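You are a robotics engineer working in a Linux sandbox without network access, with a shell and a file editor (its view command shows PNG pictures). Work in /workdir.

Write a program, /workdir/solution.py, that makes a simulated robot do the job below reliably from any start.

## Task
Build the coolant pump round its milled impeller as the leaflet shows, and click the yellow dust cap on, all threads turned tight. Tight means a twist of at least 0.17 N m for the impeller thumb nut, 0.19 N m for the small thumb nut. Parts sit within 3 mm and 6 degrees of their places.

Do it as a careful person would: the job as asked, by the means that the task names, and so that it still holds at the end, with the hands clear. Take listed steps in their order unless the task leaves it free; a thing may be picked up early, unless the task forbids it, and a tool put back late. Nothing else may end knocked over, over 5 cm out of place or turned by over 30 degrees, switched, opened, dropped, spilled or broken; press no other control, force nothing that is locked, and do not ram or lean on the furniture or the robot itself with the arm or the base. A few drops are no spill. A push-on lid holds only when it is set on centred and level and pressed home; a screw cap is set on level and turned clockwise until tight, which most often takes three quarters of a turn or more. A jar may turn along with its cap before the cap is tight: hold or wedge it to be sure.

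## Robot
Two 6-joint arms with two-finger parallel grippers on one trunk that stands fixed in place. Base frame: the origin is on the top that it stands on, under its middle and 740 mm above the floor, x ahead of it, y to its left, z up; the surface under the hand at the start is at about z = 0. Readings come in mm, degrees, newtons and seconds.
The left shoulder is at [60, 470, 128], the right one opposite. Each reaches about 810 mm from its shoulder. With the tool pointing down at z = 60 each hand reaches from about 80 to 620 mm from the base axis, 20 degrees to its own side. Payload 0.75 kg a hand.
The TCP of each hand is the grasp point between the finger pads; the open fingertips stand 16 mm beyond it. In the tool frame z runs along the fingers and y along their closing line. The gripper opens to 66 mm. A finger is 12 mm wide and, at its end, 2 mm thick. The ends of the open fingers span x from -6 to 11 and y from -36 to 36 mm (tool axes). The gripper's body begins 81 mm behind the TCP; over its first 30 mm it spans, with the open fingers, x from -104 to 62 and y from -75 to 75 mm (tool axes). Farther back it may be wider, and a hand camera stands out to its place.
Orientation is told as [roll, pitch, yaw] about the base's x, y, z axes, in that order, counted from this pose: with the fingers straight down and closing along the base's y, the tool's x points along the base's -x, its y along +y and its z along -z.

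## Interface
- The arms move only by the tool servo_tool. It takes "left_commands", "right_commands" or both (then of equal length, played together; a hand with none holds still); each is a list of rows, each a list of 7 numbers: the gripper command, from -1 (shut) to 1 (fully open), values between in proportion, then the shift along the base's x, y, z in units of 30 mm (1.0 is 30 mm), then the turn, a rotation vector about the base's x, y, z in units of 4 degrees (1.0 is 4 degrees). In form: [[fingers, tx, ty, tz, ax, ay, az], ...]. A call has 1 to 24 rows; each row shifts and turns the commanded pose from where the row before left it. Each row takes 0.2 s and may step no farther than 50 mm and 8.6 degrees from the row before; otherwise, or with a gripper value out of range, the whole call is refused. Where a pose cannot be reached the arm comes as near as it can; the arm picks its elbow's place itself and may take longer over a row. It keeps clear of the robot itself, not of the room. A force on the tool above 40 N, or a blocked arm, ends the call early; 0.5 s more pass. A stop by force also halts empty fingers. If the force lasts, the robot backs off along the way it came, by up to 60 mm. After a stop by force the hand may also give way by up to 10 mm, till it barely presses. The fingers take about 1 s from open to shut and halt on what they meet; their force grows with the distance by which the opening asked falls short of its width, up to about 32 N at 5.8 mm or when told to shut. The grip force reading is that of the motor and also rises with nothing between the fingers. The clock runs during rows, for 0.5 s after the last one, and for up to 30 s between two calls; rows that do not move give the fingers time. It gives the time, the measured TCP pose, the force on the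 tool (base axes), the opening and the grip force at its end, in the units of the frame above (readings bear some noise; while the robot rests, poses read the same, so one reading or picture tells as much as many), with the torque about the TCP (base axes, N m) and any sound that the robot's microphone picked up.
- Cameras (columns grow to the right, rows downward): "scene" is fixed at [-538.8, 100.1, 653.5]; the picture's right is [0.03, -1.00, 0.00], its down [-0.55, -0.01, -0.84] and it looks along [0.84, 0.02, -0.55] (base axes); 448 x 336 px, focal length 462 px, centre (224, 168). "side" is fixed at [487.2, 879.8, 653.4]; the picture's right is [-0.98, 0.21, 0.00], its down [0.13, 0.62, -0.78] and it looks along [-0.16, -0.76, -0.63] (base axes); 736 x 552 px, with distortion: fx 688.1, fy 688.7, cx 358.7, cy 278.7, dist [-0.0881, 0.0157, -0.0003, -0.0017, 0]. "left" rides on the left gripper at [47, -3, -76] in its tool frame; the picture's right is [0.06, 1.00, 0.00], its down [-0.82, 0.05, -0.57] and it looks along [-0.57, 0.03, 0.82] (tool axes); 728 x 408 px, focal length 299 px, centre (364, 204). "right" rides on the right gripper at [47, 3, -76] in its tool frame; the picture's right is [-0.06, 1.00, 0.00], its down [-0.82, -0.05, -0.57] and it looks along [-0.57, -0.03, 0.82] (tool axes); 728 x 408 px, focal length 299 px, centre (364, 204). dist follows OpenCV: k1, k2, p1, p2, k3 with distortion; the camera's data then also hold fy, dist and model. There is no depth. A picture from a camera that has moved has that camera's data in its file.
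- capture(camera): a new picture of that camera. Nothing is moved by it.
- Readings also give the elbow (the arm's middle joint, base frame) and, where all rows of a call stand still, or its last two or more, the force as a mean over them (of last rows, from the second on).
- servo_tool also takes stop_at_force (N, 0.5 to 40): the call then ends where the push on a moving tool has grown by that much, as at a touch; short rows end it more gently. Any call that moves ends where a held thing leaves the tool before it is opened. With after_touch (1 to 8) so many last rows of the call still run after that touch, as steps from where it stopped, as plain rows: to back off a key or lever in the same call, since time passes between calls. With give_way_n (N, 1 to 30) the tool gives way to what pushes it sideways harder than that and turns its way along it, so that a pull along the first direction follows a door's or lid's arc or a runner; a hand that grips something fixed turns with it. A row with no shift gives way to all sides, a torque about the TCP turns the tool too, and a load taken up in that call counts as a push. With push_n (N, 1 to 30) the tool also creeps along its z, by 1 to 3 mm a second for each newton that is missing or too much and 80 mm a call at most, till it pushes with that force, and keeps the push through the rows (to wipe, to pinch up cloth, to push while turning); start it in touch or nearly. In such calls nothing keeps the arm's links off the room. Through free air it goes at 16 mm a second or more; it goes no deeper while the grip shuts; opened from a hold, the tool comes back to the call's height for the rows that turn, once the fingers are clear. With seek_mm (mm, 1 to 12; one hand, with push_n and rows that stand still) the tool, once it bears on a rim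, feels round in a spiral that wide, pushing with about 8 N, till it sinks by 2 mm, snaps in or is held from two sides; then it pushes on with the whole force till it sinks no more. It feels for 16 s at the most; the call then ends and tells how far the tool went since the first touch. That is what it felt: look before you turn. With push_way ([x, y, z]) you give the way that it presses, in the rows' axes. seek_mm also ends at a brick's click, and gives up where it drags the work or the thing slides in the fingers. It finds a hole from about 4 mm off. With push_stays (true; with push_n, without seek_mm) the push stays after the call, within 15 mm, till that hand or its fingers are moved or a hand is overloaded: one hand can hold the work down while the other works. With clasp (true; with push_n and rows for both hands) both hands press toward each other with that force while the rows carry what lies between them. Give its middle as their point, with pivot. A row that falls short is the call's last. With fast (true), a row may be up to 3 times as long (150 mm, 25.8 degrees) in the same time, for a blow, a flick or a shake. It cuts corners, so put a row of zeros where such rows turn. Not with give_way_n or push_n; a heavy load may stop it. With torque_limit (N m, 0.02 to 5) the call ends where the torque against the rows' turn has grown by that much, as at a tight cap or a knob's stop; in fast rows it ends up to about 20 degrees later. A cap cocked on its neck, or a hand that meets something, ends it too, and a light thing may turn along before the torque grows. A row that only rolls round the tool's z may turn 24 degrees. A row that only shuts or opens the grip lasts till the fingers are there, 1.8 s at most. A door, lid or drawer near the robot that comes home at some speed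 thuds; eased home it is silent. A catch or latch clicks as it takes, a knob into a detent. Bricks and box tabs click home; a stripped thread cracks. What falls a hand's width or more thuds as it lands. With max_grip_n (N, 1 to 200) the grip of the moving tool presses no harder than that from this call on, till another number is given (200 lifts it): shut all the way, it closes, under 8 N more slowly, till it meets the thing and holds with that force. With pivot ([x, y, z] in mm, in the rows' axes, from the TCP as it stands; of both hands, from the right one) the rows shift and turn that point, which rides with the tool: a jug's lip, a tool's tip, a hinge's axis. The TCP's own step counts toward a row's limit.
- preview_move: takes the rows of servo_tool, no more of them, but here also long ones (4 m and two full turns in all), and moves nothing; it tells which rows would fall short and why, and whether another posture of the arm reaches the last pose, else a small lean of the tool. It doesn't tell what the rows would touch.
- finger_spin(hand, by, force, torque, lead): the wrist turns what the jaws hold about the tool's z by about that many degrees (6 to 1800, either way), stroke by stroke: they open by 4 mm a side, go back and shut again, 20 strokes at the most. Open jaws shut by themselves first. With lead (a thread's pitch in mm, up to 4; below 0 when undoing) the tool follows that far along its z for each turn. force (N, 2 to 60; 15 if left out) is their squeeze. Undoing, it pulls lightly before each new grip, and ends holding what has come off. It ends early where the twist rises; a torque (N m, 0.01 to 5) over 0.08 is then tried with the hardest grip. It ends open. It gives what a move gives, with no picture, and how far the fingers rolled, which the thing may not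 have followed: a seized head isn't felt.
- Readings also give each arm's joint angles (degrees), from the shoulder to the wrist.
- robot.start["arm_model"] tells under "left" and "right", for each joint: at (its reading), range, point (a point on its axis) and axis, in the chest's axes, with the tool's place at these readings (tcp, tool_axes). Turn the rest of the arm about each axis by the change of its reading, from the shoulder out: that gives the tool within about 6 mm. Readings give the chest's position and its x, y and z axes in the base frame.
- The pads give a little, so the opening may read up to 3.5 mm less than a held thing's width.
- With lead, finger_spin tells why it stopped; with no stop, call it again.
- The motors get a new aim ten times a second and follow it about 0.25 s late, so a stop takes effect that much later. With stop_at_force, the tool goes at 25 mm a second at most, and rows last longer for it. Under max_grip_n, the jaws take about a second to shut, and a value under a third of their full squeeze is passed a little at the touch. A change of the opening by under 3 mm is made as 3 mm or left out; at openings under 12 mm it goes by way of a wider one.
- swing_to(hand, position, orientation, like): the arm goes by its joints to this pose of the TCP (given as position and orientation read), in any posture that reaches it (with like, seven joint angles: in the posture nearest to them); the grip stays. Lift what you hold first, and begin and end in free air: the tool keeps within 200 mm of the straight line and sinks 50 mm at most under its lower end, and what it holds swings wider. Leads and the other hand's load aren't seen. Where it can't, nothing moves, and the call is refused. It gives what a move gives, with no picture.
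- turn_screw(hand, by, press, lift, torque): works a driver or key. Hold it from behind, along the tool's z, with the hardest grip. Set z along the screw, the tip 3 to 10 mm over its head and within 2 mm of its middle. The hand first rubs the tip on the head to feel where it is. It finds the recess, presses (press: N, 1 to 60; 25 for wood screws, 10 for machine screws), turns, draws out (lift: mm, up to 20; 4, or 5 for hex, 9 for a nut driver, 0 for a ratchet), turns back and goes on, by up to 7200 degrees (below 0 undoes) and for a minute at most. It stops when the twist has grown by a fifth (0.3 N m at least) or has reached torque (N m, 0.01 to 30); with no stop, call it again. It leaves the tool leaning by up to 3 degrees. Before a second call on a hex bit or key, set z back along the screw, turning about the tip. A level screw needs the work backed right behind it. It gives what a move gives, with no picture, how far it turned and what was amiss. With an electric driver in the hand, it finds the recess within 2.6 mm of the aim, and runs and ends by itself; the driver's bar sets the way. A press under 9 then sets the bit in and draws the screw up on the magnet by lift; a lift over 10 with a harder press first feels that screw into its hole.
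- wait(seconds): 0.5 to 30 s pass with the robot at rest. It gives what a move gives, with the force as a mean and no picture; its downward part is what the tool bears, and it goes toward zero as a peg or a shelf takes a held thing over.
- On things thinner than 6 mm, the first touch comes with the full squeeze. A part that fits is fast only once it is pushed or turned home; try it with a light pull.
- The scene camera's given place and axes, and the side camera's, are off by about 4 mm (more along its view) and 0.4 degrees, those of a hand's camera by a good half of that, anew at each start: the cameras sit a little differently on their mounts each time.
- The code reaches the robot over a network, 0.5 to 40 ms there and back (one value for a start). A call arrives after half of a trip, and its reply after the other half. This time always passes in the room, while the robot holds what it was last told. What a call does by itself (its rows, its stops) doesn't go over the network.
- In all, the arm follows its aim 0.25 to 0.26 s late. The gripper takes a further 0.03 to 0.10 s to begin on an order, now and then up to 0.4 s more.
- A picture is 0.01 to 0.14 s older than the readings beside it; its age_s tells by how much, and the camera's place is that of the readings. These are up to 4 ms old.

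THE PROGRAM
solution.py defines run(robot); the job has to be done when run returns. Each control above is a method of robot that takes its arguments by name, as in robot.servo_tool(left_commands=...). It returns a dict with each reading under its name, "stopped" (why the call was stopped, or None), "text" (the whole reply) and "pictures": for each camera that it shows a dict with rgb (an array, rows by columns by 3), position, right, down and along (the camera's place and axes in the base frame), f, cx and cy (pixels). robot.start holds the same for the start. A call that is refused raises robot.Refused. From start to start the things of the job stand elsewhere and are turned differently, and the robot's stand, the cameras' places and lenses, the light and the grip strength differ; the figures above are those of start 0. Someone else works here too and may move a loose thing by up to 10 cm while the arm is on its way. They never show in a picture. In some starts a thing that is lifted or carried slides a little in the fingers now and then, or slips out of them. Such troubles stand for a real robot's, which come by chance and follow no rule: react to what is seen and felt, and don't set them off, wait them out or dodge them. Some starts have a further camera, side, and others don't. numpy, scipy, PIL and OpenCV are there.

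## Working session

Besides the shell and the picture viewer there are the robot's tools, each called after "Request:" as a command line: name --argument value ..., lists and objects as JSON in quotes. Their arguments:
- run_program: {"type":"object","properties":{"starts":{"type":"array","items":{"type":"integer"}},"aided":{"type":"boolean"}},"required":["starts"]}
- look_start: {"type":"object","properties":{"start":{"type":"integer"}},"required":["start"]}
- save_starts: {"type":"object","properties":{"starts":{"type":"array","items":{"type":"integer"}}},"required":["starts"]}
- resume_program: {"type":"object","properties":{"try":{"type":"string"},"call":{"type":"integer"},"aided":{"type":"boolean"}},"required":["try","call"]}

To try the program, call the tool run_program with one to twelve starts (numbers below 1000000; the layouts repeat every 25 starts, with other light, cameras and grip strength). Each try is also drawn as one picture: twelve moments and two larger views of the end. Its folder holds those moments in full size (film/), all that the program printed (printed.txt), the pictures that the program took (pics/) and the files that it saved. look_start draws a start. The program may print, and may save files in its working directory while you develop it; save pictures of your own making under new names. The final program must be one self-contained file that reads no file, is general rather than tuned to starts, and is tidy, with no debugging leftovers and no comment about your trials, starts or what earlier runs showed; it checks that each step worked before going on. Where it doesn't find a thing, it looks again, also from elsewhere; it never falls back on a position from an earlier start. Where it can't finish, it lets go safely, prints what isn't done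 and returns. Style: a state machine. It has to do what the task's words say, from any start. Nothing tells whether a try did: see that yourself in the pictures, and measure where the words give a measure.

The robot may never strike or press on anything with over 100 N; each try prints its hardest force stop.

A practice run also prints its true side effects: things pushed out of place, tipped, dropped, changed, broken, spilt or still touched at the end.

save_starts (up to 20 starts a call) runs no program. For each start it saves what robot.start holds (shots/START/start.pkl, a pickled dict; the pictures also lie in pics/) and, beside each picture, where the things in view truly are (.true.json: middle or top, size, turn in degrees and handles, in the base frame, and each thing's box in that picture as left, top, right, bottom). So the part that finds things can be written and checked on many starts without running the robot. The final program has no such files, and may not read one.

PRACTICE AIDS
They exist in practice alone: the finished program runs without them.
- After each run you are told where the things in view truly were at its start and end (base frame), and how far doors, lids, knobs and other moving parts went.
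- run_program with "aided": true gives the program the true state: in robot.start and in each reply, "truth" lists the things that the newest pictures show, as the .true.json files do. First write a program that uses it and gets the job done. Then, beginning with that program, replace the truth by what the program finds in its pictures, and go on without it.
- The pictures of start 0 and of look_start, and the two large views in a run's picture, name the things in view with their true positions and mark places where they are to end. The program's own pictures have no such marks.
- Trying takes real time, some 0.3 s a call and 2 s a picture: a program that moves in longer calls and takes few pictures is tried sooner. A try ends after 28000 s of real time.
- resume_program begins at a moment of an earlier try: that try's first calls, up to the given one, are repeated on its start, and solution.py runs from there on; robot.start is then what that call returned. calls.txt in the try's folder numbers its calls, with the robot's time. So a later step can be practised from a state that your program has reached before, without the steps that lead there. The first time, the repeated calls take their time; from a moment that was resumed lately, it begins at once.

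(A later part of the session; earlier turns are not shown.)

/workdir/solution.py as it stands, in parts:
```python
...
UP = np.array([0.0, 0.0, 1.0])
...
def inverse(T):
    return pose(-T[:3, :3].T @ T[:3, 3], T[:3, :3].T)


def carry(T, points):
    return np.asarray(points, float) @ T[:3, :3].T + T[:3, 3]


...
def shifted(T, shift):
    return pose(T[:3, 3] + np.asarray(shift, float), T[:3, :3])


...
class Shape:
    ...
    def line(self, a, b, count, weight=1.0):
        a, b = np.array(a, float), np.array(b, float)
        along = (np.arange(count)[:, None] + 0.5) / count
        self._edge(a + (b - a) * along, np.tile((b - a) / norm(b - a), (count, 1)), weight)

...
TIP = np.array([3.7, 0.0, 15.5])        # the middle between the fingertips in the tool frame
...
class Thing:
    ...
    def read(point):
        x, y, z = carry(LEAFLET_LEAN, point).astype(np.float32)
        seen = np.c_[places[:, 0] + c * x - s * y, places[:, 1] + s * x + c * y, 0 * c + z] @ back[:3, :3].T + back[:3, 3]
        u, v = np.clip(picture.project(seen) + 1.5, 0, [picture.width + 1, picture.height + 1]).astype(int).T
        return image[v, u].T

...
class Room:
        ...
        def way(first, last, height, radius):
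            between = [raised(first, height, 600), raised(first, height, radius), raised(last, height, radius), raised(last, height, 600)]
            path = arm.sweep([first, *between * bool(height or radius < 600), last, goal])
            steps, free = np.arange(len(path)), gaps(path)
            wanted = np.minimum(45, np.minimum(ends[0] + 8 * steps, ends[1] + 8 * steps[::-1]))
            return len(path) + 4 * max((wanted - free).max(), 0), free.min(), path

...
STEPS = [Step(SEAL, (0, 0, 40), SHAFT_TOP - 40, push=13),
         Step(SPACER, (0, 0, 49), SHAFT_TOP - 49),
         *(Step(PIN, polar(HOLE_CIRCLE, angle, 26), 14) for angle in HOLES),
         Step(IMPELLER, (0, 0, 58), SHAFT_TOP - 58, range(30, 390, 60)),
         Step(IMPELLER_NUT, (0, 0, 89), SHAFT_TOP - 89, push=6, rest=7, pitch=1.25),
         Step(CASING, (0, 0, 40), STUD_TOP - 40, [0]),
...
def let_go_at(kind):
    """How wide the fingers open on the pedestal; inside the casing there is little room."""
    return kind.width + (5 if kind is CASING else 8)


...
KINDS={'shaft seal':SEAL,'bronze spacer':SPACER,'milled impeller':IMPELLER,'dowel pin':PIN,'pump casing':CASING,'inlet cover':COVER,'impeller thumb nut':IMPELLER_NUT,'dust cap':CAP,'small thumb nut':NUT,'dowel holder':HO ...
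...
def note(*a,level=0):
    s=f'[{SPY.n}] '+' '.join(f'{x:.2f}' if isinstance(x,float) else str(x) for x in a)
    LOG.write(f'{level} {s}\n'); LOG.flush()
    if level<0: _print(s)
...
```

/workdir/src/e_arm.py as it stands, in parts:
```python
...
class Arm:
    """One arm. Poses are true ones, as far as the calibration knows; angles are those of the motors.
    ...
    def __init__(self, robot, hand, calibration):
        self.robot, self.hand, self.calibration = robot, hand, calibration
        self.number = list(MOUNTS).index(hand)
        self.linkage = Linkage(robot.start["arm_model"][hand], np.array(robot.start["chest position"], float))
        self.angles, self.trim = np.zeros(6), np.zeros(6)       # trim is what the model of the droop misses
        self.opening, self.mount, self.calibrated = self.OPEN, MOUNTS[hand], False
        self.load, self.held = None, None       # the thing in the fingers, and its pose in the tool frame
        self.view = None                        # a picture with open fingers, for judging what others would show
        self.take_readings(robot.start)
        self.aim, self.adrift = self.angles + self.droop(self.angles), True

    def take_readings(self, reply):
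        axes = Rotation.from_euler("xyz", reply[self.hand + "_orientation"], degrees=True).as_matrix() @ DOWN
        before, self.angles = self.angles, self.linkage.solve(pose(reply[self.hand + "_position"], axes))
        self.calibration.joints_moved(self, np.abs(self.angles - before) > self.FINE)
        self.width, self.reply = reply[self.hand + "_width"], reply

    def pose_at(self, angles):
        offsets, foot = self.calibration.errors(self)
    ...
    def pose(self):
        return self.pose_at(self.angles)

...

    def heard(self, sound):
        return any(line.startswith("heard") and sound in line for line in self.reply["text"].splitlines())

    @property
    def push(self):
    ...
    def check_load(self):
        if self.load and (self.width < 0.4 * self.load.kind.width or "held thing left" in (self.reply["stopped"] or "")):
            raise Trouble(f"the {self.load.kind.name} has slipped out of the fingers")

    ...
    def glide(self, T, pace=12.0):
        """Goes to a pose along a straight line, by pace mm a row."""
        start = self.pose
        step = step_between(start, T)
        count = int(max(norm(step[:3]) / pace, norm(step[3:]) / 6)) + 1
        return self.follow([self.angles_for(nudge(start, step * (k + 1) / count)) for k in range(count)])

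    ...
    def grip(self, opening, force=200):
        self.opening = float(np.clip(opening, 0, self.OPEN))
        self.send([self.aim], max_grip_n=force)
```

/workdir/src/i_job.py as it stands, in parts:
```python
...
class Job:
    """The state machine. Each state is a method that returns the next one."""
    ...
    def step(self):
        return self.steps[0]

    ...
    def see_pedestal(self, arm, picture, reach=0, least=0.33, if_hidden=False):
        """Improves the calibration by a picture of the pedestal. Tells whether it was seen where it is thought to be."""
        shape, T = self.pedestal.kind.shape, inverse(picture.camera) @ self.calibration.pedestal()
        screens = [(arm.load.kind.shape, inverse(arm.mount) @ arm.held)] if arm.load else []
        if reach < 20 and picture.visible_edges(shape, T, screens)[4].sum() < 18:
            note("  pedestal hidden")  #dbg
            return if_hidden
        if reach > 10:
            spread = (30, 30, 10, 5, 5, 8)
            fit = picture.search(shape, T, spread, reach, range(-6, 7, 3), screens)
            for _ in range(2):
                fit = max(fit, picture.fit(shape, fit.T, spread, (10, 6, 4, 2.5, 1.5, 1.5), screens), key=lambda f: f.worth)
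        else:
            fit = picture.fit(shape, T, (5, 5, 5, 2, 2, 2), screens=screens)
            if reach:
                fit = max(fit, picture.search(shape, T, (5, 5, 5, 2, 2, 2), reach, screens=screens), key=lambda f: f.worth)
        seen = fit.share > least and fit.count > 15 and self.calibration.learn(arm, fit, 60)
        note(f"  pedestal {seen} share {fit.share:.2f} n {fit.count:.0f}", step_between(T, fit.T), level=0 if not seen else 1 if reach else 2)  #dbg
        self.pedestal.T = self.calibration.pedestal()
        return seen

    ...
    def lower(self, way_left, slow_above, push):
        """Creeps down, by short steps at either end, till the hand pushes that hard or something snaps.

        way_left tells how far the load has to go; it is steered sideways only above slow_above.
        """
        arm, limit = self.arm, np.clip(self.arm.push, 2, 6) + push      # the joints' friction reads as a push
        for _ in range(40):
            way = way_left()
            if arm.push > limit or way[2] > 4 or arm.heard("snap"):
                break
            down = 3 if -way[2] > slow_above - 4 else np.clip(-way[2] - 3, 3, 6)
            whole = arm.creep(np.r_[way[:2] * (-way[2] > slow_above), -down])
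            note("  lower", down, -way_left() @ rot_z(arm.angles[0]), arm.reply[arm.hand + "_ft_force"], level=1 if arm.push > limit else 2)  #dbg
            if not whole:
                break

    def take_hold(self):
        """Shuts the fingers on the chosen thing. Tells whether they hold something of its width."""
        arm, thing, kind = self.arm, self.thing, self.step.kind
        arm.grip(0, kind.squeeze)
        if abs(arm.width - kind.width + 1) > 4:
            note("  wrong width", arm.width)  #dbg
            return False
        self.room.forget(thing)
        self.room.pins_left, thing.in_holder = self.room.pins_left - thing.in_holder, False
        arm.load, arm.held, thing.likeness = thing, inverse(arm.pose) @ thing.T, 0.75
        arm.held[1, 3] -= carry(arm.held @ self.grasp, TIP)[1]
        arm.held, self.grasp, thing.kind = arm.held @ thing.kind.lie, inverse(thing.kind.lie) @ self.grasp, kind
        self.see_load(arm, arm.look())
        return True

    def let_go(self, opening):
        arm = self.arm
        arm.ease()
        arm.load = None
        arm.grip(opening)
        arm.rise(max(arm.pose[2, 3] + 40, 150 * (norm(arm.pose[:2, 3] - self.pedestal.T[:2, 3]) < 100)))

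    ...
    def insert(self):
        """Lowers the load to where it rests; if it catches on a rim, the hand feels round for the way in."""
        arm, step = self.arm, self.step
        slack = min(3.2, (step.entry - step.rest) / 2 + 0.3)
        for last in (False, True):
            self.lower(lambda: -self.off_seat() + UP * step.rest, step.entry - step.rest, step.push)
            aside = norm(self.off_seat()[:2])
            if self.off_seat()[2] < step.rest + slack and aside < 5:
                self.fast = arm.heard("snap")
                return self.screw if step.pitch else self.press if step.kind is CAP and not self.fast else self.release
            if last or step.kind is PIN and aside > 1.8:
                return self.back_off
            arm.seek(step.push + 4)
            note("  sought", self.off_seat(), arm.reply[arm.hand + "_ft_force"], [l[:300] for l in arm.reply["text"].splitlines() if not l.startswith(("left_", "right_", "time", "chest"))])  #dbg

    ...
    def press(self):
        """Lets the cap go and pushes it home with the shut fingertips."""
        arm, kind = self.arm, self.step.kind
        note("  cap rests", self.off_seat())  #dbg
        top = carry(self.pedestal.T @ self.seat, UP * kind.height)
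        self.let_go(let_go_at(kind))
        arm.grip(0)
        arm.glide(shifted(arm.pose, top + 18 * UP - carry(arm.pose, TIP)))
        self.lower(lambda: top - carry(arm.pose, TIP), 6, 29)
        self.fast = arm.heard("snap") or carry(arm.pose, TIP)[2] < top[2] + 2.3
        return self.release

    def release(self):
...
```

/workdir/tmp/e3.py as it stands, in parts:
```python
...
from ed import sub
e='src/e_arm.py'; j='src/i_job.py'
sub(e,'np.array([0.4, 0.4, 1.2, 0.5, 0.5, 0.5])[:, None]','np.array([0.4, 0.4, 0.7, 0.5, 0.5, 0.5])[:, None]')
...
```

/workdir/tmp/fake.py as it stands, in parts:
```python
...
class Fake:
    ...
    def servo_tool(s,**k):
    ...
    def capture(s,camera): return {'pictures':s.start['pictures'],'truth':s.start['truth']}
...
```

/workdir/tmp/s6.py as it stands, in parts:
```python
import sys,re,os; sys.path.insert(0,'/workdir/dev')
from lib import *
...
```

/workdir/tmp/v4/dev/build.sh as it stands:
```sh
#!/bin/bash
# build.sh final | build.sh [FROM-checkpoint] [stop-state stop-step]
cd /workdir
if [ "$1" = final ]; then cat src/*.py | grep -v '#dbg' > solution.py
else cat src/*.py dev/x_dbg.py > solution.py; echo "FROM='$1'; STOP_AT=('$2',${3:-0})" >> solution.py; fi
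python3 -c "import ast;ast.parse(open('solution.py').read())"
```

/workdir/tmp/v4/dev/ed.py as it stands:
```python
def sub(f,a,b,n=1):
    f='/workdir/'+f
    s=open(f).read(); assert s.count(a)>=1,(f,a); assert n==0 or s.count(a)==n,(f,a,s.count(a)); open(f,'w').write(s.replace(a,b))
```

```bash
cd /workdir; cat tmp/x_drop.py; for f in $(grep -l "left the tool\|has slipped" runs/0{1[5-9],2[0-8],33}_*/log.txt 2>/dev/null); do echo "## $f"; grep -B4 "has slipped" $f | grep -v "^[23] " | cut -c1-150; done
```

```text
def until(job,state,names):
    while state.__name__ not in names:
        note_state(job,state); state=state()
    return state
def experiment(job):
    until(job,job.set_up,('find',))
    rng=np.random.default_rng(int(abs(job.pedestal.T[0,3])*10))
    wild=rng.random()<0.6
    spots=[]; obs=Room.observe
    for i in (2,3,8,9,10,5,1,0,11,4):
        job.steps=[STEPS[i]]; job.last_place=job.seat=None; job.tries.clear()
        def observe(self,p):
            seen=obs(self,p); keep=lambda t: t.in_holder or t.kind is not STEPS[i].kind or all(norm(t.T[:2,3]-s)>25 for s in spots)
            job.room.things=[t for t in job.room.things if keep(t)]
            return [t for t in seen if keep(t)]
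        Room.observe=observe
        job.room.things=[t for t in job.room.things if t.in_holder or t.kind is not STEPS[i].kind or all(norm(t.T[:2,3]-s)>25 for s in spots)]
        try:
            until(job,job.find,('align','set_down'))
            arm=job.arm; kind=STEPS[i].kind
            lean=0 if i in (2,3,8) else rng.choice([-1,1])*rng.uniform(30,50) if i in (9,5,1) else rng.choice([-1,1])*rng.uniform(45,60)
            if lean:
                c=arm.pose@pose(TIP)
                goals=[shifted(c,UP*rng.uniform(20,50))@pose(axes=rot([lean*np.cos(a),lean*np.sin(a),0]))@pose(-TIP) for a in rng.uniform(0,6.3,12)]
                ok=job.planner.in_the_clear(arm,goals,10)
                if len(ok): job.travel(arm,ok[0])
            note('DROP',kind.name,lean,arm.pose[:3,3])
            arm.load=None; arm.grip(66); job.robot.wait(seconds=3)
            arm.rise(170)
            P=job.fixed_views()
            ts=[t for t in SPY.truth if KINDS.get(t['name']) is kind]
            t=min(ts,key=lambda t:norm(np.array(t['centre'][:2])-job.last_place[:2])+1000*any(norm(np.array(t['centre'][:2])-s)<3 for s in spots))
            note('FELL',t); c=np.array(t['centre']); spots.append(c[:2])
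            for h,n in ((150,1),(70,2)):
                for a in job.arms[::1 if arm is job.arms[0] else -1]:
                    ok=job.planner.in_the_clear(a,[pose([*c[:2],h],rot_z(x)@DOWN@rot([0,l,0]))@pose([0,0,0]) for x,l in zip(rng.uniform(0,360,14),rng.uniform(-10,10,14))],15)
                    if len(ok): break
                for g in ok[:n]:
                    job.travel(a,g); a.look()
        except (Trouble,GiveUp,job.robot.Refused) as e:
            note('FAILED',e); job.recover()
        Room.observe=obs
    job.steps=list(STEPS); job.last_place=job.seat=None
    job.finish(); job.fixed_views()
    note_state(job,job.next_step)
## runs/019_start103/log.txt
1 [238]   spot share 0.61 [ 0.   0.   0.5  0.  -0.1 -0. ]
1 [242]   at grasp [ 0.5  0.1 -0.4  0.1 -0.4 -0.5]
1 [244]   load share 0.47 [ 0.1  0.   0.1 -0.2 -0.  -0. ] w 20.60
0 [245]   stopped: stopped in row 7 (left hand): the held thing left the tool; the commanded pose is now the measured one
-1 [245] Trouble: the impeller thumb nut has slipped out of the fingers
## runs/019_start116/log.txt
## runs/020_start214/log.txt
0 [282] == align impeller thumb nut t=0
1 [282]   overview [ 99.3 123.1  90.4  84.8  95.4  87.4  78.6  80.8]
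0 [283]   stopped: stopped in row 5 (right hand): the held thing left the tool; the commanded pose is now the measured one
-1 [283] Trouble: the impeller thumb nut has slipped out of the fingers
## runs/020_start217/log.txt
1 [262]   spot share 0.72 [ 0.2 -0.1  0.5 -0.   0.  -0. ]
1 [266]   at grasp [ 0.5  0.1 -1.1 -0.2  0.2 -0.1]
1 [268]   load share 0.64 [-0.1  0.3 -0.  -0.4  0.1 -0. ] w 20.70
0 [269]   stopped: stopped in row 4 (left hand): the held thing left the tool; the commanded pose is now the measured one
-1 [269] Trouble: the impeller thumb nut has slipped out of the fingers
--
1 [369]   spot share 0.91 [ 0.4  0.3  0.5 -0.1  0.3  0.1]
1 [373]   at grasp [-0.5 -0.4 -0.1 -0.1 -0.2 -0.2]
1 [375]   load share 0.92 [ 0.4 -0.1 -0.1 -0.   0.3 -0.2] w 7.80
0 [377]   stopped: stopped in row 3 (left hand): the held thing left the tool; the commanded pose is now the measured one
-1 [377] Trouble: the casing has slipped out of the fingers
## runs/025_start217/log.txt
1 [262]   spot share 0.74 [-0.1  0.2  0.2 -0.1 -0.  -0. ]
1 [266]   at grasp [ 0.2 -0.7 -0.4 -0.2  0.2 -0.3]
1 [268]   load share 0.65 [ 0.1 -0.2  0.3 -0.2  0.1 -0. ] w 21.10
0 [269]   stopped: stopped in row 3 (left hand): the held thing left the tool; the commanded pose is now the measured one
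-1 [269] Trouble: the impeller thumb nut has slipped out of the fingers
## runs/026_start320/log.txt
1 [98]   spot share 0.79 [-0.9  0.1  1.9 -0.  -0.  -0. ]
1 [102]   at grasp [ 0.2 -0.2  0.1 -0.2  0.   0.1]
1 [104]   load share 0.85 [-0.1  0.   0.2 -0.2 -0.6 -0. ] w 19.80
0 [106]   stopped: stopped in row 4 (left hand): the held thing left the tool; the commanded pose is now the measured one
-1 [106] Trouble: the bronze spacer has slipped out of the fingers
--
1 [722]   spot share 0.75 [-0.4  0.1  0.4 -0.1 -0.2 -0. ]
1 [726]   at grasp [ 0.3  0.  -0.5  0.   0.4 -0.1]
1 [728]   load share 0.76 [-0.   0.1  0.  -0.7 -0.7  0. ] w 23.90
0 [730]   stopped: stopped in row 4 (left hand): the held thing left the tool; the commanded pose is now the measured one
-1 [730] Trouble: the small thumb nut has slipped out of the fingers
## runs/026_start321/log.txt
1 [448]   spot share 0.90 [0.2 0.5 0.3 0.1 0.1 0.1]
1 [452]   at grasp [-0.   0.1 -1.1  0.  -0.2  0. ]
1 [454]   load share 0.89 [-0.  -0.  -0.2  0.   0.1 -0. ] w 33.30
0 [456]   stopped: stopped in row 4 (right hand): the held thing left the tool; the commanded pose is now the measured one
-1 [456] Trouble: the inlet cover has slipped out of the fingers
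## runs/033_start401/log.txt
1 [540]   overview [ 82.4  93.2 105.3 113.  126.6 137.4 124.  125.5]
0 [542] SOUND ['heard: thud']
0 [542]   stopped: stopped in row 6 (left hand): the held thing left the tool; the commanded pose is now the measured one
-1 [542] Trouble: the small thumb nut has slipped out of the fingers
## runs/033_start409/log.txt
1 [334]   spot share 0.72 [ 0.   0.2  0.1  0.   0.  -0.4]
1 [338]   at grasp [ 0.1  0.5 -0.2  0.5 -0.1 -0.1]
1 [340]   load share 0.87 [ 0.2 -0.3 -0.1  0.1  0.   0.1] w 18.20
0 [342]   stopped: stopped in row 1 (left hand): the held thing left the tool; the commanded pose is now the measured one
-1 [342] Trouble: the impeller has slipped out of the fingers
--
1 [369]   overview [59.1 57.1 97.4 76.4 58.1 45.5 78.1 49.3]
0 [371] SOUND ['heard: thud']
0 [371]   stopped: stopped in row 13 (left hand): the held thing left the tool; the commanded pose is now the measured one
-1 [371] Trouble: the impeller has slipped out of the fingers
```

```bash
cd /workdir; cat > tmp/e.py <<'E'
import sys; sys.path.insert(0,'/workdir/dev')
from ed import sub
sub('src/e_arm.py','''        self.view = None                        # a picture with open fingers, for judging what others would show
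''','''        self.view = None                        # a picture with open fingers, for judging what others would show
        self.snapped = False                    # whether something has been heard to snap home
''')
sub('src/e_arm.py','''        self.width, self.reply = reply[self.hand + "_width"], reply
''','''        self.width, self.reply = reply[self.hand + "_width"], reply
        self.snapped |= any(line.startswith("heard") and "snap" in line for line in reply.get("text", "").splitlines())
''')
sub('src/e_arm.py','''    def heard(self, sound):
        return any(line.startswith("heard") and sound in line for line in self.reply["text"].splitlines())

''','')
sub('src/i_job.py','if arm.push > limit or way[2] > 4 or arm.heard("snap"):','if arm.push > limit or way[2] > 4 or arm.snapped:')
sub('src/i_job.py','''                self.fast = arm.heard("snap")
''','''                self.fast = arm.snapped
''')
sub('src/i_job.py','''        arm.grip(0, kind.squeeze)
''','''        arm.grip(0, kind.squeeze)
        arm.snapped = False
''')
sub('src/i_job.py','''        self.let_go(let_go_at(kind))
        arm.grip(0)
        arm.glide(shifted(arm.pose, top + 18 * UP - carry(arm.pose, TIP)))
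        self.lower(lambda: top - carry(arm.pose, TIP), 6, 29)
        self.fast = arm.heard("snap") or carry(arm.pose, TIP)[2] < top[2] + 2.3
''','''        self.let_go(let_go_at(kind))
        if not arm.snapped:
            arm.grip(0)
            arm.glide(shifted(arm.pose, top + 18 * UP - carry(arm.pose, TIP)))
            self.lower(lambda: top - carry(arm.pose, TIP), 6, 29)
        self.fast = arm.snapped or carry(arm.pose, TIP)[2] < top[2] + 2.3
''')
sub('src/i_job.py','''        screens = [(arm.load.kind.shape, inverse(arm.mount) @ arm.held)] if arm.load else []
''','''        screens = [(arm.load.kind.shape, inverse(arm.mount) @ arm.held)] if arm.load else []
        screens += [(self.step.kind.shape, T @ self.seat)] if not arm.load and self.seat is not None else []
''')
E
python3 tmp/e.py; cat > tmp/x_slip.py <<'E'

_send=Arm.send; _travel=Job.travel; DROP=dict(at=None,done=set(),rng=None)
def _t(job,arm,goal):
    if DROP['rng'] is None:
        DROP['rng']=np.random.default_rng(int(sum(SPY.start['left_joint angles'])*100)%100000); DROP['steps']=set(DROP['rng'].choice(12,NDROP,replace=False).tolist()); note('DROP plan',DROP['steps'])
    i=len(STEPS)-len(job.steps)
    if arm.load and i in DROP['steps']:
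        DROP['steps'].discard(i); DROP['at']=(arm,int(DROP['rng'].integers(1,12)))
    try: return _travel(job,arm,goal)
    finally: DROP['at']=None
def _s(arm,aims,*a,**k):
    if DROP['at'] and DROP['at'][0] is arm and len(aims)>1:
        n=min(DROP['at'][1],len(aims)-1); DROP['at']=None; aims=list(aims)[:n+2]
        rows=arm.rows([arm.aim,*aims])
        for r in rows[n-1:]: r[0]=min((arm.width+12)/33-1,1)
        arm.take_readings(arm.robot.servo_tool(**{arm.hand+'_commands':rows})); arm.aim=aims[-1]
        kind=arm.load.kind; load,arm.load=arm.load,None; note('DROP',kind.name,'row',n,arm.pose[:3,3])
        arm.grip(0); arm.load=load; arm.robot.wait(seconds=1)
        arm.robot.capture(camera='side'); arm.robot.capture(camera='scene')
        note('FELL',[(t['centre'],t['tilt']) for t in SPY.truth or [] if KINDS.get(t['name']) is kind])
        arm.check_load(); return False
    return _send(arm,aims,*a,**k)
Job.travel=_t; Arm.send=_s; NDROP=4
E
dev/build.sh; cat tmp/x_slip.py >> solution.py; python3 -c "import ast;ast.parse(open('solution.py').read())"
```

```text
(no output)
```

Request:
run_program --starts '[500,501,503,505,508,509,514,515,518,519,521,523]' --aided true

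```text
start 500: the program ran to its end; ended at 443 s after 379 calls; force stops 0; side effects: none; picture: runs/034_start500/film.png
truly, at the start (base frame, mm): shaft seal middle [609.0, 191.0, 5.0], turned 0.0 degrees; bronze spacer middle [145.0, 35.0, 5.0], turned -26.0 degrees; milled impeller middle [306.0, 442.0, 16.0], turned -29.0 degrees; dowel pin middle [172.0, -135.0, 24.0], turned -101.0 degrees; dowel pin middle [162.0, -184.0, 24.0], turned -101.0 degrees; pump casing middle [511.0, 108.0, 20.0], turned -141.0 degrees; inlet cover middle [289.0, -71.0, 19.0], turned -121.0 degrees; impeller thumb nut middle [406.0, 254.0, 11.0], turned -31.0 degrees; dust cap middle [64.0, -91.0, 7.0], turned 64.0 degrees; small thumb nut middle [72.0, 71.0, 8.0], turned 156.0 degrees; small thumb nut middle [150.0, 179.0, 8.0], turned -86.0 degrees; small thumb nut middle [51.0, 225.0, 8.0], turned 68.0 degrees; pump pedestal middle [276.0, 120.0, 51.0], turned -135.0 degrees; leaflet middle [548.0, -122.0, 133.0], turned -135.0 degrees; dowel holder middle [167.0, -160.0, 10.0], turned -101.0 degrees
truly, at the end (base frame, mm): shaft seal middle [276.0, 120.0, 45.0], turned -45.0 degrees; bronze spacer middle [276.0, 120.0, 54.0], turned -12.0 degrees; milled impeller middle [306.0, 442.0, 16.0], turned -29.0 degrees; dowel pin middle [245.0, -79.0, 12.0], turned -123.0 degrees; pump casing middle [504.0, 174.0, 20.0], turned -144.0 degrees; inlet cover middle [289.0, -71.0, 19.0], turned -121.0 degrees; impeller thumb nut middle [406.0, 254.0, 11.0], turned -31.0 degrees; dust cap middle [64.0, -91.0, 7.0], turned 64.0 degrees; small thumb nut middle [72.0, 71.0, 8.0], turned 156.0 degrees; small thumb nut middle [150.0, 179.0, 8.0], turned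 -86.0 degrees; small thumb nut middle [51.0, 225.0, 8.0], turned 68.0 degrees; dowel holder middle [165.0, -159.0, 10.0], turned -100.0 degrees; pump pedestal middle [276.0, 120.0, 51.0], turned -135.0 degrees; leaflet middle [548.0, -122.0, 133.0], turned -135.0 degrees
[152] Trouble: the dowel pin has slipped out of the fingers
[235] Trouble: the dowel pin has slipped out of the fingers
[375] Giving up: finding the dowel pin has failed 6 times
[379] Not done: dowel pin, impeller, impeller thumb nut, casing, inlet cover, small thumb nut, small thumb nut, small thumb nut, dust cap
calls 379 cpu 81

start 501: the program ran to its end; ended at 355 s after 345 calls; force stops 0; side effects: none; picture: runs/034_start501/film.png
truly, at the start (base frame, mm): shaft seal middle [285.0, 310.0, 5.0], turned 135.0 degrees; bronze spacer middle [364.0, 406.0, 5.0], turned -119.0 degrees; milled impeller middle [409.0, 349.0, 16.0], turned 99.0 degrees; dowel pin middle [153.0, -97.0, 24.0], turned -110.0 degrees; dowel pin middle [136.0, -144.0, 24.0], turned -110.0 degrees; pump casing middle [559.0, 285.0, 20.0], turned 41.0 degrees; inlet cover middle [77.0, 216.0, 19.0], turned -1.0 degrees; impeller thumb nut middle [355.0, 502.0, 11.0], turned -47.0 degrees; dust cap middle [26.0, -174.0, 7.0], turned -151.0 degrees; small thumb nut middle [105.0, 38.0, 8.0], turned 61.0 degrees; small thumb nut middle [357.0, 16.0, 8.0], turned -138.0 degrees; small thumb nut middle [229.0, -24.0, 8.0], turned 58.0 degrees; pump pedestal middle [276.0, 120.0, 51.0], turned -135.0 degrees; leaflet middle [497.0, -170.0, 133.0], turned -137.0 degrees
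truly, at the end (base frame, mm): shaft seal middle [276.0, 120.0, 45.0], turned 105.0 degrees; milled impeller middle [409.0, 349.0, 16.0], turned 99.0 degrees; dowel pin middle [163.0, -2.0, 20.0], turned 5.0 degrees; pump casing middle [559.0, 285.0, 20.0], turned 41.0 degrees; inlet cover middle [77.0, 216.0, 19.0], turned -1.0 degrees; impeller thumb nut middle [355.0, 502.0, 11.0], turned -47.0 degrees; dust cap middle [26.0, -174.0, 7.0], turned -151.0 degrees; small thumb nut middle [105.0, 38.0, 8.0], turned 61.0 degrees; small thumb nut middle [357.0, 16.0, 8.0], turned -138.0 degrees; small thumb nut middle [229.0, -24.0, 8.0], turned 58.0 degrees; pump pedestal middle [276.0, 120.0, 51.0], turned -135.0 degrees; dowel holder middle [145.0, -121.0, 10.0], turned -110.0 degrees; leaflet middle [497.0, -170.0, 133.0], turned -137.0 degrees
[230] Trouble: the dowel pin has slipped out of the fingers
[341] Giving up: finding the dowel pin has failed 6 times
[345] Not done: dowel pin, impeller, impeller thumb nut, casing, inlet cover, small thumb nut, small thumb nut, small thumb nut, dust cap
calls 345 cpu 60

start 503: the program ran to its end; ended at 1445 s after 1069 calls; force stops 0; side effects: none; picture: runs/034_start503/film.png
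truly, at the start (base frame, mm): shaft seal middle [318.0, 396.0, 5.0], turned -146.0 degrees; bronze spacer middle [399.0, 24.0, 5.0], turned 161.0 degrees; milled impeller middle [530.0, 250.0, 16.0], turned 62.0 degrees; dowel pin middle [158.0, -93.0, 24.0], turned -121.0 degrees; dowel pin middle [133.0, -136.0, 24.0], turned -121.0 degrees; pump casing middle [424.0, 174.0, 20.0], turned -139.0 degrees; inlet cover middle [221.0, -250.0, 19.0], turned 48.0 degrees; impeller thumb nut middle [387.0, 313.0, 11.0], turned 127.0 degrees; dust cap middle [-44.0, -158.0, 7.0], turned 61.0 degrees; small thumb nut middle [23.0, -218.0, 8.0], turned -119.0 degrees; small thumb nut middle [157.0, 93.0, 8.0], turned 14.0 degrees; small thumb nut middle [166.0, -343.0, 8.0], turned -122.0 degrees; pump pedestal middle [276.0, 50.0, 51.0], turned -135.0 degrees; dowel holder middle [145.0, -115.0, 10.0], turned -121.0 degrees; leaflet middle [556.0, -76.0, 133.0], turned -145.0 degrees
truly, at the end (base frame, mm): milled impeller middle [276.0, 49.0, 73.0], turned 43.0 degrees; pump casing middle [275.0, 47.0, 60.0], turned -135.0 degrees; inlet cover middle [284.0, -85.0, 33.0], turned 156.0 degrees; impeller thumb nut middle [276.0, 50.0, 99.0], turned 64.0 degrees; dust cap middle [-44.0, -158.0, 7.0], turned 61.0 degrees; small thumb nut middle [23.0, -218.0, 8.0], turned -119.0 degrees; small thumb nut middle [157.0, 93.0, 8.0], turned 14.0 degrees; small thumb nut middle [166.0, -343.0, 8.0], turned -122.0 degrees; dowel holder middle [145.0, -113.0, 10.0], turned -120.0 degrees; pump pedestal middle [276.0, 50.0, 51.0], turned -135.0 degrees
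[277] Trouble: the impeller thumb nut has slipped out of the fingers
[467] Trouble: the inlet cover has slipped out of the fingers
[1065] Giving up: finding the inlet cover has failed 6 times
[1069] Not done: inlet cover, small thumb nut, small thumb nut, small thumb nut, dust cap
calls 1069 cpu 185

start 505: the program ran to its end; ended at 507 s after 391 calls; force stops 0; side effects: none; picture: runs/034_start505/film.png
truly, at the start (base frame, mm): shaft seal middle [155.0, 83.0, 5.0], turned -108.0 degrees; bronze spacer middle [302.0, 204.0, 5.0], turned -140.0 degrees; milled impeller middle [566.0, 344.0, 16.0], turned 26.0 degrees; dowel pin middle [72.0, -86.0, 24.0], turned -150.0 degrees; dowel pin middle [29.0, -111.0, 24.0], turned -150.0 degrees; pump casing middle [447.0, 125.0, 20.0], turned -148.0 degrees; inlet cover middle [218.0, -160.0, 19.0], turned 33.0 degrees; impeller thumb nut middle [512.0, 246.0, 11.0], turned -142.0 degrees; dust cap middle [-101.0, -232.0, 7.0], turned -60.0 degrees; small thumb nut middle [130.0, -231.0, 8.0], turned -75.0 degrees; small thumb nut middle [150.0, 147.0, 8.0], turned -58.0 degrees; small thumb nut middle [155.0, -367.0, 8.0], turned 24.0 degrees; pump pedestal middle [276.0, 50.0, 51.0], turned -135.0 degrees; dowel holder middle [51.0, -99.0, 10.0], turned -150.0 degrees; leaflet middle [587.0, -129.0, 133.0], turned -141.0 degrees
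truly, at the end (base frame, mm): shaft seal middle [254.0, 52.0, 45.0], turned -62.0 degrees; bronze spacer middle [302.0, 204.0, 5.0], turned -140.0 degrees; milled impeller middle [566.0, 344.0, 16.0], turned 26.0 degrees; dowel pin middle [72.0, -86.0, 24.0], turned -150.0 degrees; dowel pin middle [29.0, -111.0, 24.0], turned -150.0 degrees; pump casing middle [447.0, 125.0, 20.0], turned -148.0 degrees; inlet cover middle [218.0, -160.0, 19.0], turned 33.0 degrees; impeller thumb nut middle [512.0, 246.0, 11.0], turned -142.0 degrees; dust cap middle [-101.0, -232.0, 7.0], turned -60.0 degrees; small thumb nut middle [130.0, -231.0, 8.0], turned -75.0 degrees; small thumb nut middle [150.0, 147.0, 8.0], turned -58.0 degrees; small thumb nut middle [155.0, -367.0, 8.0], turned 24.0 degrees; pump pedestal middle [276.0, 50.0, 51.0], turned -135.0 degrees; dowel holder middle [51.0, -99.0, 10.0], turned -150.0 degrees
[63] Trouble: the shaft seal has slipped out of the fingers
[387] Giving up: finding the shaft seal has failed 6 times
[391] Not done: shaft seal, bronze spacer, dowel pin, dowel pin, impeller, impeller thumb nut, casing, inlet cover, small thumb nut, small thumb nut, small thumb nut, dust cap
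calls 391 cpu 98

start 508: the program ran to its end; ended at 592 s after 493 calls; force stops 0; side effects: none; picture: runs/034_start508/film.png
truly, at the start (base frame, mm): shaft seal middle [355.0, 224.0, 5.0], turned 111.0 degrees; bronze spacer middle [508.0, 402.0, 5.0], turned 137.0 degrees; milled impeller middle [175.0, 279.0, 16.0], turned -170.0 degrees; dowel pin middle [123.0, -166.0, 24.0], turned -162.0 degrees; dowel pin middle [76.0, -181.0, 24.0], turned -162.0 degrees; pump casing middle [502.0, 153.0, 20.0], turned 9.0 degrees; inlet cover middle [223.0, -95.0, 19.0], turned 121.0 degrees; impeller thumb nut middle [418.0, 295.0, 11.0], turned -97.0 degrees; dust cap middle [0.0, -104.0, 7.0], turned 126.0 degrees; small thumb nut middle [41.0, 101.0, 8.0], turned -83.0 degrees; small thumb nut middle [139.0, 209.0, 8.0], turned 10.0 degrees; small thumb nut middle [345.0, 21.0, 8.0], turned -82.0 degrees; pump pedestal middle [276.0, 120.0, 51.0], turned -135.0 degrees; leaflet middle [589.0, -112.0, 133.0], turned -132.0 degrees; dowel holder middle [99.0, -174.0, 10.0], turned -162.0 degrees
truly, at the end (base frame, mm): shaft seal middle [276.0, 120.0, 45.0], turned 66.0 degrees; bronze spacer middle [276.0, 120.0, 54.0], turned 89.0 degrees; milled impeller middle [175.0, 279.0, 16.0], turned -170.0 degrees; dowel pin middle [163.0, -13.0, 20.0], turned 60.0 degrees; dowel pin middle [326.0, 134.0, 46.0], turned -123.0 degrees; pump casing middle [502.0, 153.0, 20.0], turned 9.0 degrees; inlet cover middle [223.0, -95.0, 19.0], turned 121.0 degrees; impeller thumb nut middle [418.0, 295.0, 11.0], turned -97.0 degrees; dust cap middle [0.0, -104.0, 7.0], turned 126.0 degrees; small thumb nut middle [41.0, 101.0, 8.0],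 turned -83.0 degrees; small thumb nut middle [139.0, 209.0, 8.0], turned 10.0 degrees; small thumb nut middle [345.0, 21.0, 8.0], turned -82.0 degrees; dowel holder middle [99.0, -174.0, 10.0], turned -162.0 degrees; pump pedestal middle [276.0, 120.0, 51.0], turned -135.0 degrees
[105] Trouble: the bronze spacer has slipped out of the fingers
[234] Trouble: the dowel pin has slipped out of the fingers
[489] Giving up: finding the dowel pin has failed 6 times
[493] Not done: dowel pin, impeller, impeller thumb nut, casing, inlet cover, small thumb nut, small thumb nut, small thumb nut, dust cap
calls 493 cpu 120

start 509: the program ran to its end; ended at 421 s after 381 calls; force stops 0; side effects: none; picture: runs/034_start509/film.png
truly, at the start (base frame, mm): shaft seal middle [502.0, 465.0, 5.0], turned 77.0 degrees; bronze spacer middle [264.0, 401.0, 5.0], turned -66.0 degrees; milled impeller middle [365.0, 480.0, 16.0], turned -174.0 degrees; dowel pin middle [198.0, -75.0, 24.0], turned -126.0 degrees; dowel pin middle [169.0, -115.0, 24.0], turned -126.0 degrees; pump casing middle [415.0, 213.0, 20.0], turned 47.0 degrees; inlet cover middle [154.0, -261.0, 19.0], turned 146.0 degrees; impeller thumb nut middle [592.0, 230.0, 11.0], turned -113.0 degrees; dust cap middle [120.0, 82.0, 7.0], turned -142.0 degrees; small thumb nut middle [225.0, 242.0, 8.0], turned 62.0 degrees; small thumb nut middle [166.0, -10.0, 8.0], turned 27.0 degrees; small thumb nut middle [-131.0, -21.0, 8.0], turned -32.0 degrees; leaflet middle [471.0, -145.0, 133.0], turned -136.0 degrees; dowel holder middle [184.0, -95.0, 10.0], turned -126.0 degrees; pump pedestal middle [276.0, 120.0, 51.0], turned -135.0 degrees
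truly, at the end (base frame, mm): shaft seal middle [275.0, 120.0, 45.0], turned 17.0 degrees; bronze spacer middle [275.0, 120.0, 54.0], turned 40.0 degrees; milled impeller middle [365.0, 480.0, 16.0], turned -174.0 degrees; dowel pin middle [144.0, 175.0, 20.0], turned -152.0 degrees; dowel pin middle [326.0, 134.0, 46.0], turned -105.0 degrees; pump casing middle [415.0, 213.0, 20.0], turned 47.0 degrees; inlet cover middle [154.0, -261.0, 19.0], turned 146.0 degrees; impeller thumb nut middle [592.0, 230.0, 11.0], turned -113.0 degrees; dust cap middle [120.0, 82.0, 7.0], turned -142.0 degrees; small thumb nut middle [225.0, 242.0, 8.0], turned 62.0 degrees; small thumb nut middle [166.0, -10.0, 8.0], turned 27.0 degrees; small thumb nut middle [-131.0, -21.0, 8.0], turned -32.0 degrees; pump pedestal middle [276.0, 120.0, 51.0], turned -135.0 degrees; dowel holder middle [188.0, -95.0, 10.0], turned -123.0 degrees; leaflet middle [471.0, -145.0, 133.0], turned -136.0 degrees
[114] Trouble: the bronze spacer has slipped out of the fingers
[232] Trouble: the dowel pin has slipped out of the fingers
[377] Giving up: finding the dowel pin has failed 6 times
[381] Not done: dowel pin, impeller, impeller thumb nut, casing, inlet cover, small thumb nut, small thumb nut, small thumb nut, dust cap
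calls 381 cpu 92

start 514: the program ran to its end; ended at 959 s after 703 calls; force stops 0; side effects: none; picture: runs/034_start514/film.png
truly, at the start (base frame, mm): shaft seal middle [84.0, 21.0, 5.0], turned 111.0 degrees; bronze spacer middle [107.0, 183.0, 5.0], turned 159.0 degrees; milled impeller middle [330.0, 192.0, 16.0], turned 78.0 degrees; dowel pin middle [7.0, -196.0, 24.0], turned -100.0 degrees; dowel pin middle [-2.0, -245.0, 24.0], turned -100.0 degrees; pump casing middle [436.0, 81.0, 20.0], turned -7.0 degrees; inlet cover middle [181.0, -279.0, 19.0], turned 166.0 degrees; impeller thumb nut middle [332.0, -151.0, 11.0], turned -36.0 degrees; dust cap middle [59.0, -332.0, 7.0], turned 148.0 degrees; small thumb nut middle [236.0, 247.0, 8.0], turned 94.0 degrees; small thumb nut middle [-89.0, -153.0, 8.0], turned -49.0 degrees; small thumb nut middle [-106.0, -360.0, 8.0], turned 151.0 degrees; leaflet middle [573.0, -198.0, 133.0], turned -135.0 degrees; pump pedestal middle [205.0, -21.0, 51.0], turned -135.0 degrees; dowel holder middle [2.0, -220.0, 10.0], turned -100.0 degrees
truly, at the end (base frame, mm): shaft seal middle [185.0, -13.0, 45.0], turned -3.0 degrees; bronze spacer middle [107.0, 183.0, 5.0], turned 159.0 degrees; milled impeller middle [330.0, 192.0, 16.0], turned 78.0 degrees; dowel pin middle [7.0, -196.0, 24.0], turned -100.0 degrees; dowel pin middle [-2.0, -245.0, 24.0], turned -100.0 degrees; pump casing middle [436.0, 81.0, 20.0], turned -7.0 degrees; inlet cover middle [181.0, -279.0, 19.0], turned 166.0 degrees; impeller thumb nut middle [332.0, -151.0, 11.0], turned -36.0 degrees; dust cap middle [59.0, -332.0, 7.0], turned 148.0 degrees; small thumb nut middle [236.0, 247.0, 8.0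], turned 94.0 degrees; small thumb nut middle [-89.0, -153.0, 8.0], turned -49.0 degrees; small thumb nut middle [-106.0, -360.0, 8.0], turned 151.0 degrees; dowel holder middle [2.0, -220.0, 10.0], turned -100.0 degrees; pump pedestal middle [205.0, -21.0, 51.0], turned -135.0 degrees; leaflet middle [573.0, -198.0, 133.0], turned -135.0 degrees
[55] Trouble: the shaft seal has slipped out of the fingers
[698] Giving up: finding the shaft seal has failed 6 times
[703] Not done: shaft seal, bronze spacer, dowel pin, dowel pin, impeller, impeller thumb nut, casing, inlet cover, small thumb nut, small thumb nut, small thumb nut, dust cap
calls 703 cpu 142

start 515: the program ran to its end; ended at 1258 s after 1016 calls; force stops 0; side effects: none; picture: runs/034_start515/film.png
truly, at the start (base frame, mm): shaft seal middle [330.0, 329.0, 5.0], turned 24.0 degrees; bronze spacer middle [35.0, 118.0, 5.0], turned -125.0 degrees; milled impeller middle [205.0, 263.0, 16.0], turned -40.0 degrees; dowel pin middle [264.0, -233.0, 24.0], turned -95.0 degrees; dowel pin middle [260.0, -283.0, 24.0], turned -95.0 degrees; pump casing middle [462.0, 273.0, 20.0], turned -17.0 degrees; inlet cover middle [155.0, -1.0, 19.0], turned -153.0 degrees; impeller thumb nut middle [134.0, 320.0, 11.0], turned -13.0 degrees; dust cap middle [333.0, -61.0, 7.0], turned -78.0 degrees; small thumb nut middle [407.0, -50.0, 8.0], turned 107.0 degrees; small thumb nut middle [115.0, 131.0, 8.0], turned -177.0 degrees; small thumb nut middle [409.0, -317.0, 8.0], turned -90.0 degrees; pump pedestal middle [310.0, 80.0, 51.0], turned -90.0 degrees; dowel holder middle [262.0, -258.0, 10.0], turned -95.0 degrees; leaflet middle [665.0, 138.0, 133.0], turned -88.0 degrees
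truly, at the end (base frame, mm): milled impeller middle [310.0, 80.0, 73.0], turned -151.0 degrees; pump casing middle [311.0, 79.0, 60.0], turned -90.0 degrees; inlet cover middle [323.0, 80.0, 99.0], turned -90.0 degrees; impeller thumb nut middle [310.0, 80.0, 99.0], turned 36.0 degrees; dust cap middle [311.0, 80.0, 115.0], turned -66.0 degrees; small thumb nut middle [284.0, 126.0, 96.0], turned -164.0 degrees; small thumb nut middle [363.0, 80.0, 96.0], turned -102.0 degrees; small thumb nut middle [284.0, 34.0, 96.0], turned 13.0 degrees; dowel holder middle [262.0, -258.0, 10.0], turned -95.0 degrees; pump pedestal middle [310.0, 80.0, 51.0], turned -90.0 degrees
[58] Trouble: the shaft seal has slipped out of the fingers
[295] Trouble: the impeller has slipped out of the fingers
[384] Trouble: the impeller thumb nut has slipped out of the fingers
[548] Trouble: the inlet cover has slipped out of the fingers
[1016] The pump is built.
calls 1016 cpu 195

start 518: the program ran to its end; ended at 655 s after 461 calls; force stops 0; side effects: none; picture: runs/034_start518/film.png
truly, at the start (base frame, mm): shaft seal middle [363.0, 42.0, 5.0], turned 71.0 degrees; bronze spacer middle [226.0, 304.0, 5.0], turned -177.0 degrees; milled impeller middle [487.0, 365.0, 16.0], turned -42.0 degrees; dowel pin middle [26.0, -88.0, 24.0], turned -128.0 degrees; dowel pin middle [-5.0, -127.0, 24.0], turned -128.0 degrees; pump casing middle [401.0, 501.0, 20.0], turned 69.0 degrees; inlet cover middle [212.0, -52.0, 19.0], turned 61.0 degrees; impeller thumb nut middle [409.0, 218.0, 11.0], turned 31.0 degrees; dust cap middle [152.0, 56.0, 7.0], turned -122.0 degrees; small thumb nut middle [247.0, 240.0, 8.0], turned -71.0 degrees; small thumb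 nut middle [-104.0, 57.0, 8.0], turned -118.0 degrees; small thumb nut middle [16.0, -183.0, 8.0], turned 167.0 degrees; leaflet middle [475.0, -148.0, 133.0], turned -139.0 degrees; pump pedestal middle [276.0, 120.0, 51.0], turned -135.0 degrees; dowel holder middle [10.0, -107.0, 10.0], turned -128.0 degrees
truly, at the end (base frame, mm): shaft seal middle [289.0, 106.0, 45.0], turned 83.0 degrees; bronze spacer middle [226.0, 304.0, 5.0], turned -177.0 degrees; milled impeller middle [487.0, 365.0, 16.0], turned -42.0 degrees; dowel pin middle [26.0, -88.0, 24.0], turned -128.0 degrees; dowel pin middle [-5.0, -127.0, 24.0], turned -128.0 degrees; pump casing middle [401.0, 501.0, 20.0], turned 69.0 degrees; inlet cover middle [212.0, -52.0, 19.0], turned 61.0 degrees; impeller thumb nut middle [409.0, 218.0, 11.0], turned 31.0 degrees; dust cap middle [152.0, 56.0, 7.0], turned -122.0 degrees; small thumb nut middle [247.0, 240.0, 8.0], turned -71.0 degrees; small thumb nut middle [-104.0, 57.0, 8.0], turned -118.0 degrees; small thumb nut middle [16.0, -183.0, 8.0], turned 167.0 degrees; pump pedestal middle [276.0, 120.0, 51.0], turned -135.0 degrees; leaflet middle [475.0, -148.0, 133.0], turned -139.0 degrees; dowel holder middle [10.0, -107.0, 10.0], turned -128.0 degrees
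[58] Trouble: the shaft seal has slipped out of the fingers
[457] Giving up: finding the shaft seal has failed 6 times
[461] Not done: shaft seal, bronze spacer, dowel pin, dowel pin, impeller, impeller thumb nut, casing, inlet cover, small thumb nut, small thumb nut, small thumb nut, dust cap
calls 461 cpu 115

start 519: the program ran to its end; ended at 1218 s after 1007 calls; force stops 0; side effects: none; picture: runs/034_start519/film.png
truly, at the start (base frame, mm): shaft seal middle [301.0, -84.0, 5.0], turned 119.0 degrees; bronze spacer middle [113.0, 102.0, 5.0], turned 10.0 degrees; milled impeller middle [382.0, 285.0, 16.0], turned -46.0 degrees; dowel pin middle [23.0, -163.0, 24.0], turned -114.0 degrees; dowel pin middle [3.0, -208.0, 24.0], turned -114.0 degrees; pump casing middle [459.0, 153.0, 20.0], turned -157.0 degrees; inlet cover middle [154.0, -79.0, 19.0], turned 137.0 degrees; impeller thumb nut middle [590.0, 217.0, 11.0], turned 62.0 degrees; dust cap middle [241.0, -196.0, 7.0], turned -142.0 degrees; small thumb nut middle [141.0, 239.0, 8.0], turned -159.0 degrees; small thumb nut middle [278.0, 197.0, 8.0], turned -112.0 degrees; small thumb nut middle [59.0, -101.0, 8.0], turned -129.0 degrees; pump pedestal middle [276.0, 50.0, 51.0], turned -135.0 degrees; leaflet middle [570.0, -103.0, 133.0], turned -138.0 degrees; dowel holder middle [13.0, -186.0, 10.0], turned -114.0 degrees
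truly, at the end (base frame, mm): milled impeller middle [276.0, 49.0, 73.0], turned -77.0 degrees; dowel pin middle [327.0, 64.0, 46.0], turned -146.0 degrees; dowel pin middle [239.0, 87.0, 46.0], turned -150.0 degrees; pump casing middle [350.0, 80.0, 56.0], turned -93.0 degrees; inlet cover middle [154.0, -79.0, 19.0], turned 137.0 degrees; impeller thumb nut middle [276.0, 50.0, 99.0], turned 78.0 degrees; dust cap middle [241.0, -196.0, 7.0], turned -142.0 degrees; small thumb nut middle [141.0, 239.0, 8.0], turned -159.0 degrees; small thumb nut middle [278.0, 197.0, 8.0], turned -112.0 degrees; small thumb nut middle [59.0, -101.0, 8.0], turned -129.0 degrees; dowel holder middle [13.0, -186.0, 10.0], turned -114.0 degrees; pump pedestal middle [276.0, 50.0, 51.0], turned -135.0 degrees
[443] Trouble: the casing has slipped out of the fingers
[1003] Giving up: finding the casing has failed 6 times
[1007] Not done: casing, inlet cover, small thumb nut, small thumb nut, small thumb nut, dust cap
calls 1007 cpu 172

start 521: the program ran to its end; ended at 1364 s after 1072 calls; force stops 0; side effects: none; picture: runs/034_start521/film.png
truly, at the start (base frame, mm): shaft seal middle [124.0, 95.0, 5.0], turned 131.0 degrees; bronze spacer middle [337.0, 386.0, 5.0], turned -168.0 degrees; milled impeller middle [389.0, 191.0, 16.0], turned 135.0 degrees; pump casing middle [477.0, 35.0, 20.0], turned -136.0 degrees; inlet cover middle [181.0, -189.0, 19.0], turned -46.0 degrees; impeller thumb nut middle [463.0, 233.0, 11.0], turned 74.0 degrees; dust cap middle [-144.0, -142.0, 7.0], turned -178.0 degrees; small thumb nut middle [103.0, -27.0, 8.0], turned -52.0 degrees; small thumb nut middle [285.0, 161.0, 8.0], turned -107.0 degrees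; small thumb nut middle [-49.0, -347.0, 8.0], turned 123.0 degrees; dowel holder middle [65.0, -297.0, 10.0], turned -139.0 degrees; leaflet middle [559.0, -197.0, 133.0], turned -138.0 degrees; pump pedestal middle [240.0, 14.0, 51.0], turned -135.0 degrees
truly, at the end (base frame, mm): pump casing middle [240.0, 13.0, 60.0], turned -135.0 degrees; inlet cover middle [244.0, 26.0, 99.0], turned -15.0 degrees; impeller thumb nut middle [240.0, 14.0, 99.0], turned 110.0 degrees; dust cap middle [241.0, 14.0, 115.0], turned 130.0 degrees; small thumb nut middle [278.0, -23.0, 96.0], turned -54.0 degrees; small thumb nut middle [254.0, 65.0, 96.0], turned -82.0 degrees; small thumb nut middle [189.0, 1.0, 96.0], turned -47.0 degrees; dowel holder middle [62.0, -299.0, 10.0], turned -139.0 degrees; pump pedestal middle [240.0, 14.0, 51.0], turned -135.0 degrees; leaflet middle [559.0, -197.0, 133.0], turned -138.0 degrees
[106] Trouble: the bronze spacer has slipped out of the fingers
[330] Trouble: the impeller thumb nut has slipped out of the fingers
[788] Trouble: the small thumb nut has slipped out of the fingers
[1021] Trouble: the dust cap has slipped out of the fingers
[1072] The pump is built.
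calls 1072 cpu 231

start 523: the program ran to its end; ended at 1369 s after 1033 calls; force stops 0; side effects: none; picture: runs/034_start523/film.png
truly, at the start (base frame, mm): shaft seal middle [446.0, 422.0, 5.0], turned -175.0 degrees; bronze spacer middle [320.0, 403.0, 5.0], turned 109.0 degrees; milled impeller middle [158.0, 352.0, 16.0], turned -5.0 degrees; dowel pin middle [225.0, -245.0, 24.0], turned -75.0 degrees; dowel pin middle [239.0, -294.0, 24.0], turned -75.0 degrees; pump casing middle [434.0, 262.0, 20.0], turned -130.0 degrees; inlet cover middle [287.0, -88.0, 19.0], turned 110.0 degrees; impeller thumb nut middle [199.0, 211.0, 11.0], turned 8.0 degrees; dust cap middle [459.0, -45.0, 7.0], turned 6.0 degrees; small thumb nut middle [187.0, -15.0, 8.0], turned -100.0 degrees; small thumb nut middle [291.0, 212.0, 8.0], turned 172.0 degrees; small thumb nut middle [383.0, -246.0, 8.0], turned 2.0 degrees; pump pedestal middle [310.0, 80.0, 51.0], turned -90.0 degrees; dowel holder middle [232.0, -269.0, 10.0], turned -75.0 degrees; leaflet middle [690.0, 71.0, 133.0], turned -90.0 degrees
truly, at the end (base frame, mm): milled impeller middle [310.0, 80.0, 73.0], turned -33.0 degrees; pump casing middle [310.0, 78.0, 60.0], turned -90.0 degrees; inlet cover middle [271.0, -46.0, 31.0], turned 117.0 degrees; impeller thumb nut middle [310.0, 80.0, 99.0], turned 120.0 degrees; dust cap middle [459.0, -45.0, 7.0], turned 6.0 degrees; small thumb nut middle [187.0, -15.0, 8.0], turned -100.0 degrees; small thumb nut middle [291.0, 212.0, 8.0], turned 172.0 degrees; small thumb nut middle [383.0, -246.0, 8.0], turned 2.0 degrees; dowel holder middle [230.0, -270.0, 10.0], turned -74.0 degrees; pump pedestal middle [310.0, 80.0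, 51.0], turned -90.0 degrees
[156] Trouble: the dowel pin has slipped out of the fingers
[284] Trouble: the impeller has slipped out of the fingers
[357] Trouble: the impeller thumb nut has slipped out of the fingers
[557] Trouble: the inlet cover has slipped out of the fingers
[1029] Giving up: finding the inlet cover has failed 6 times
[1033] Not done: inlet cover, small thumb nut, small thumb nut, small thumb nut, dust cap
calls 1033 cpu 281
```

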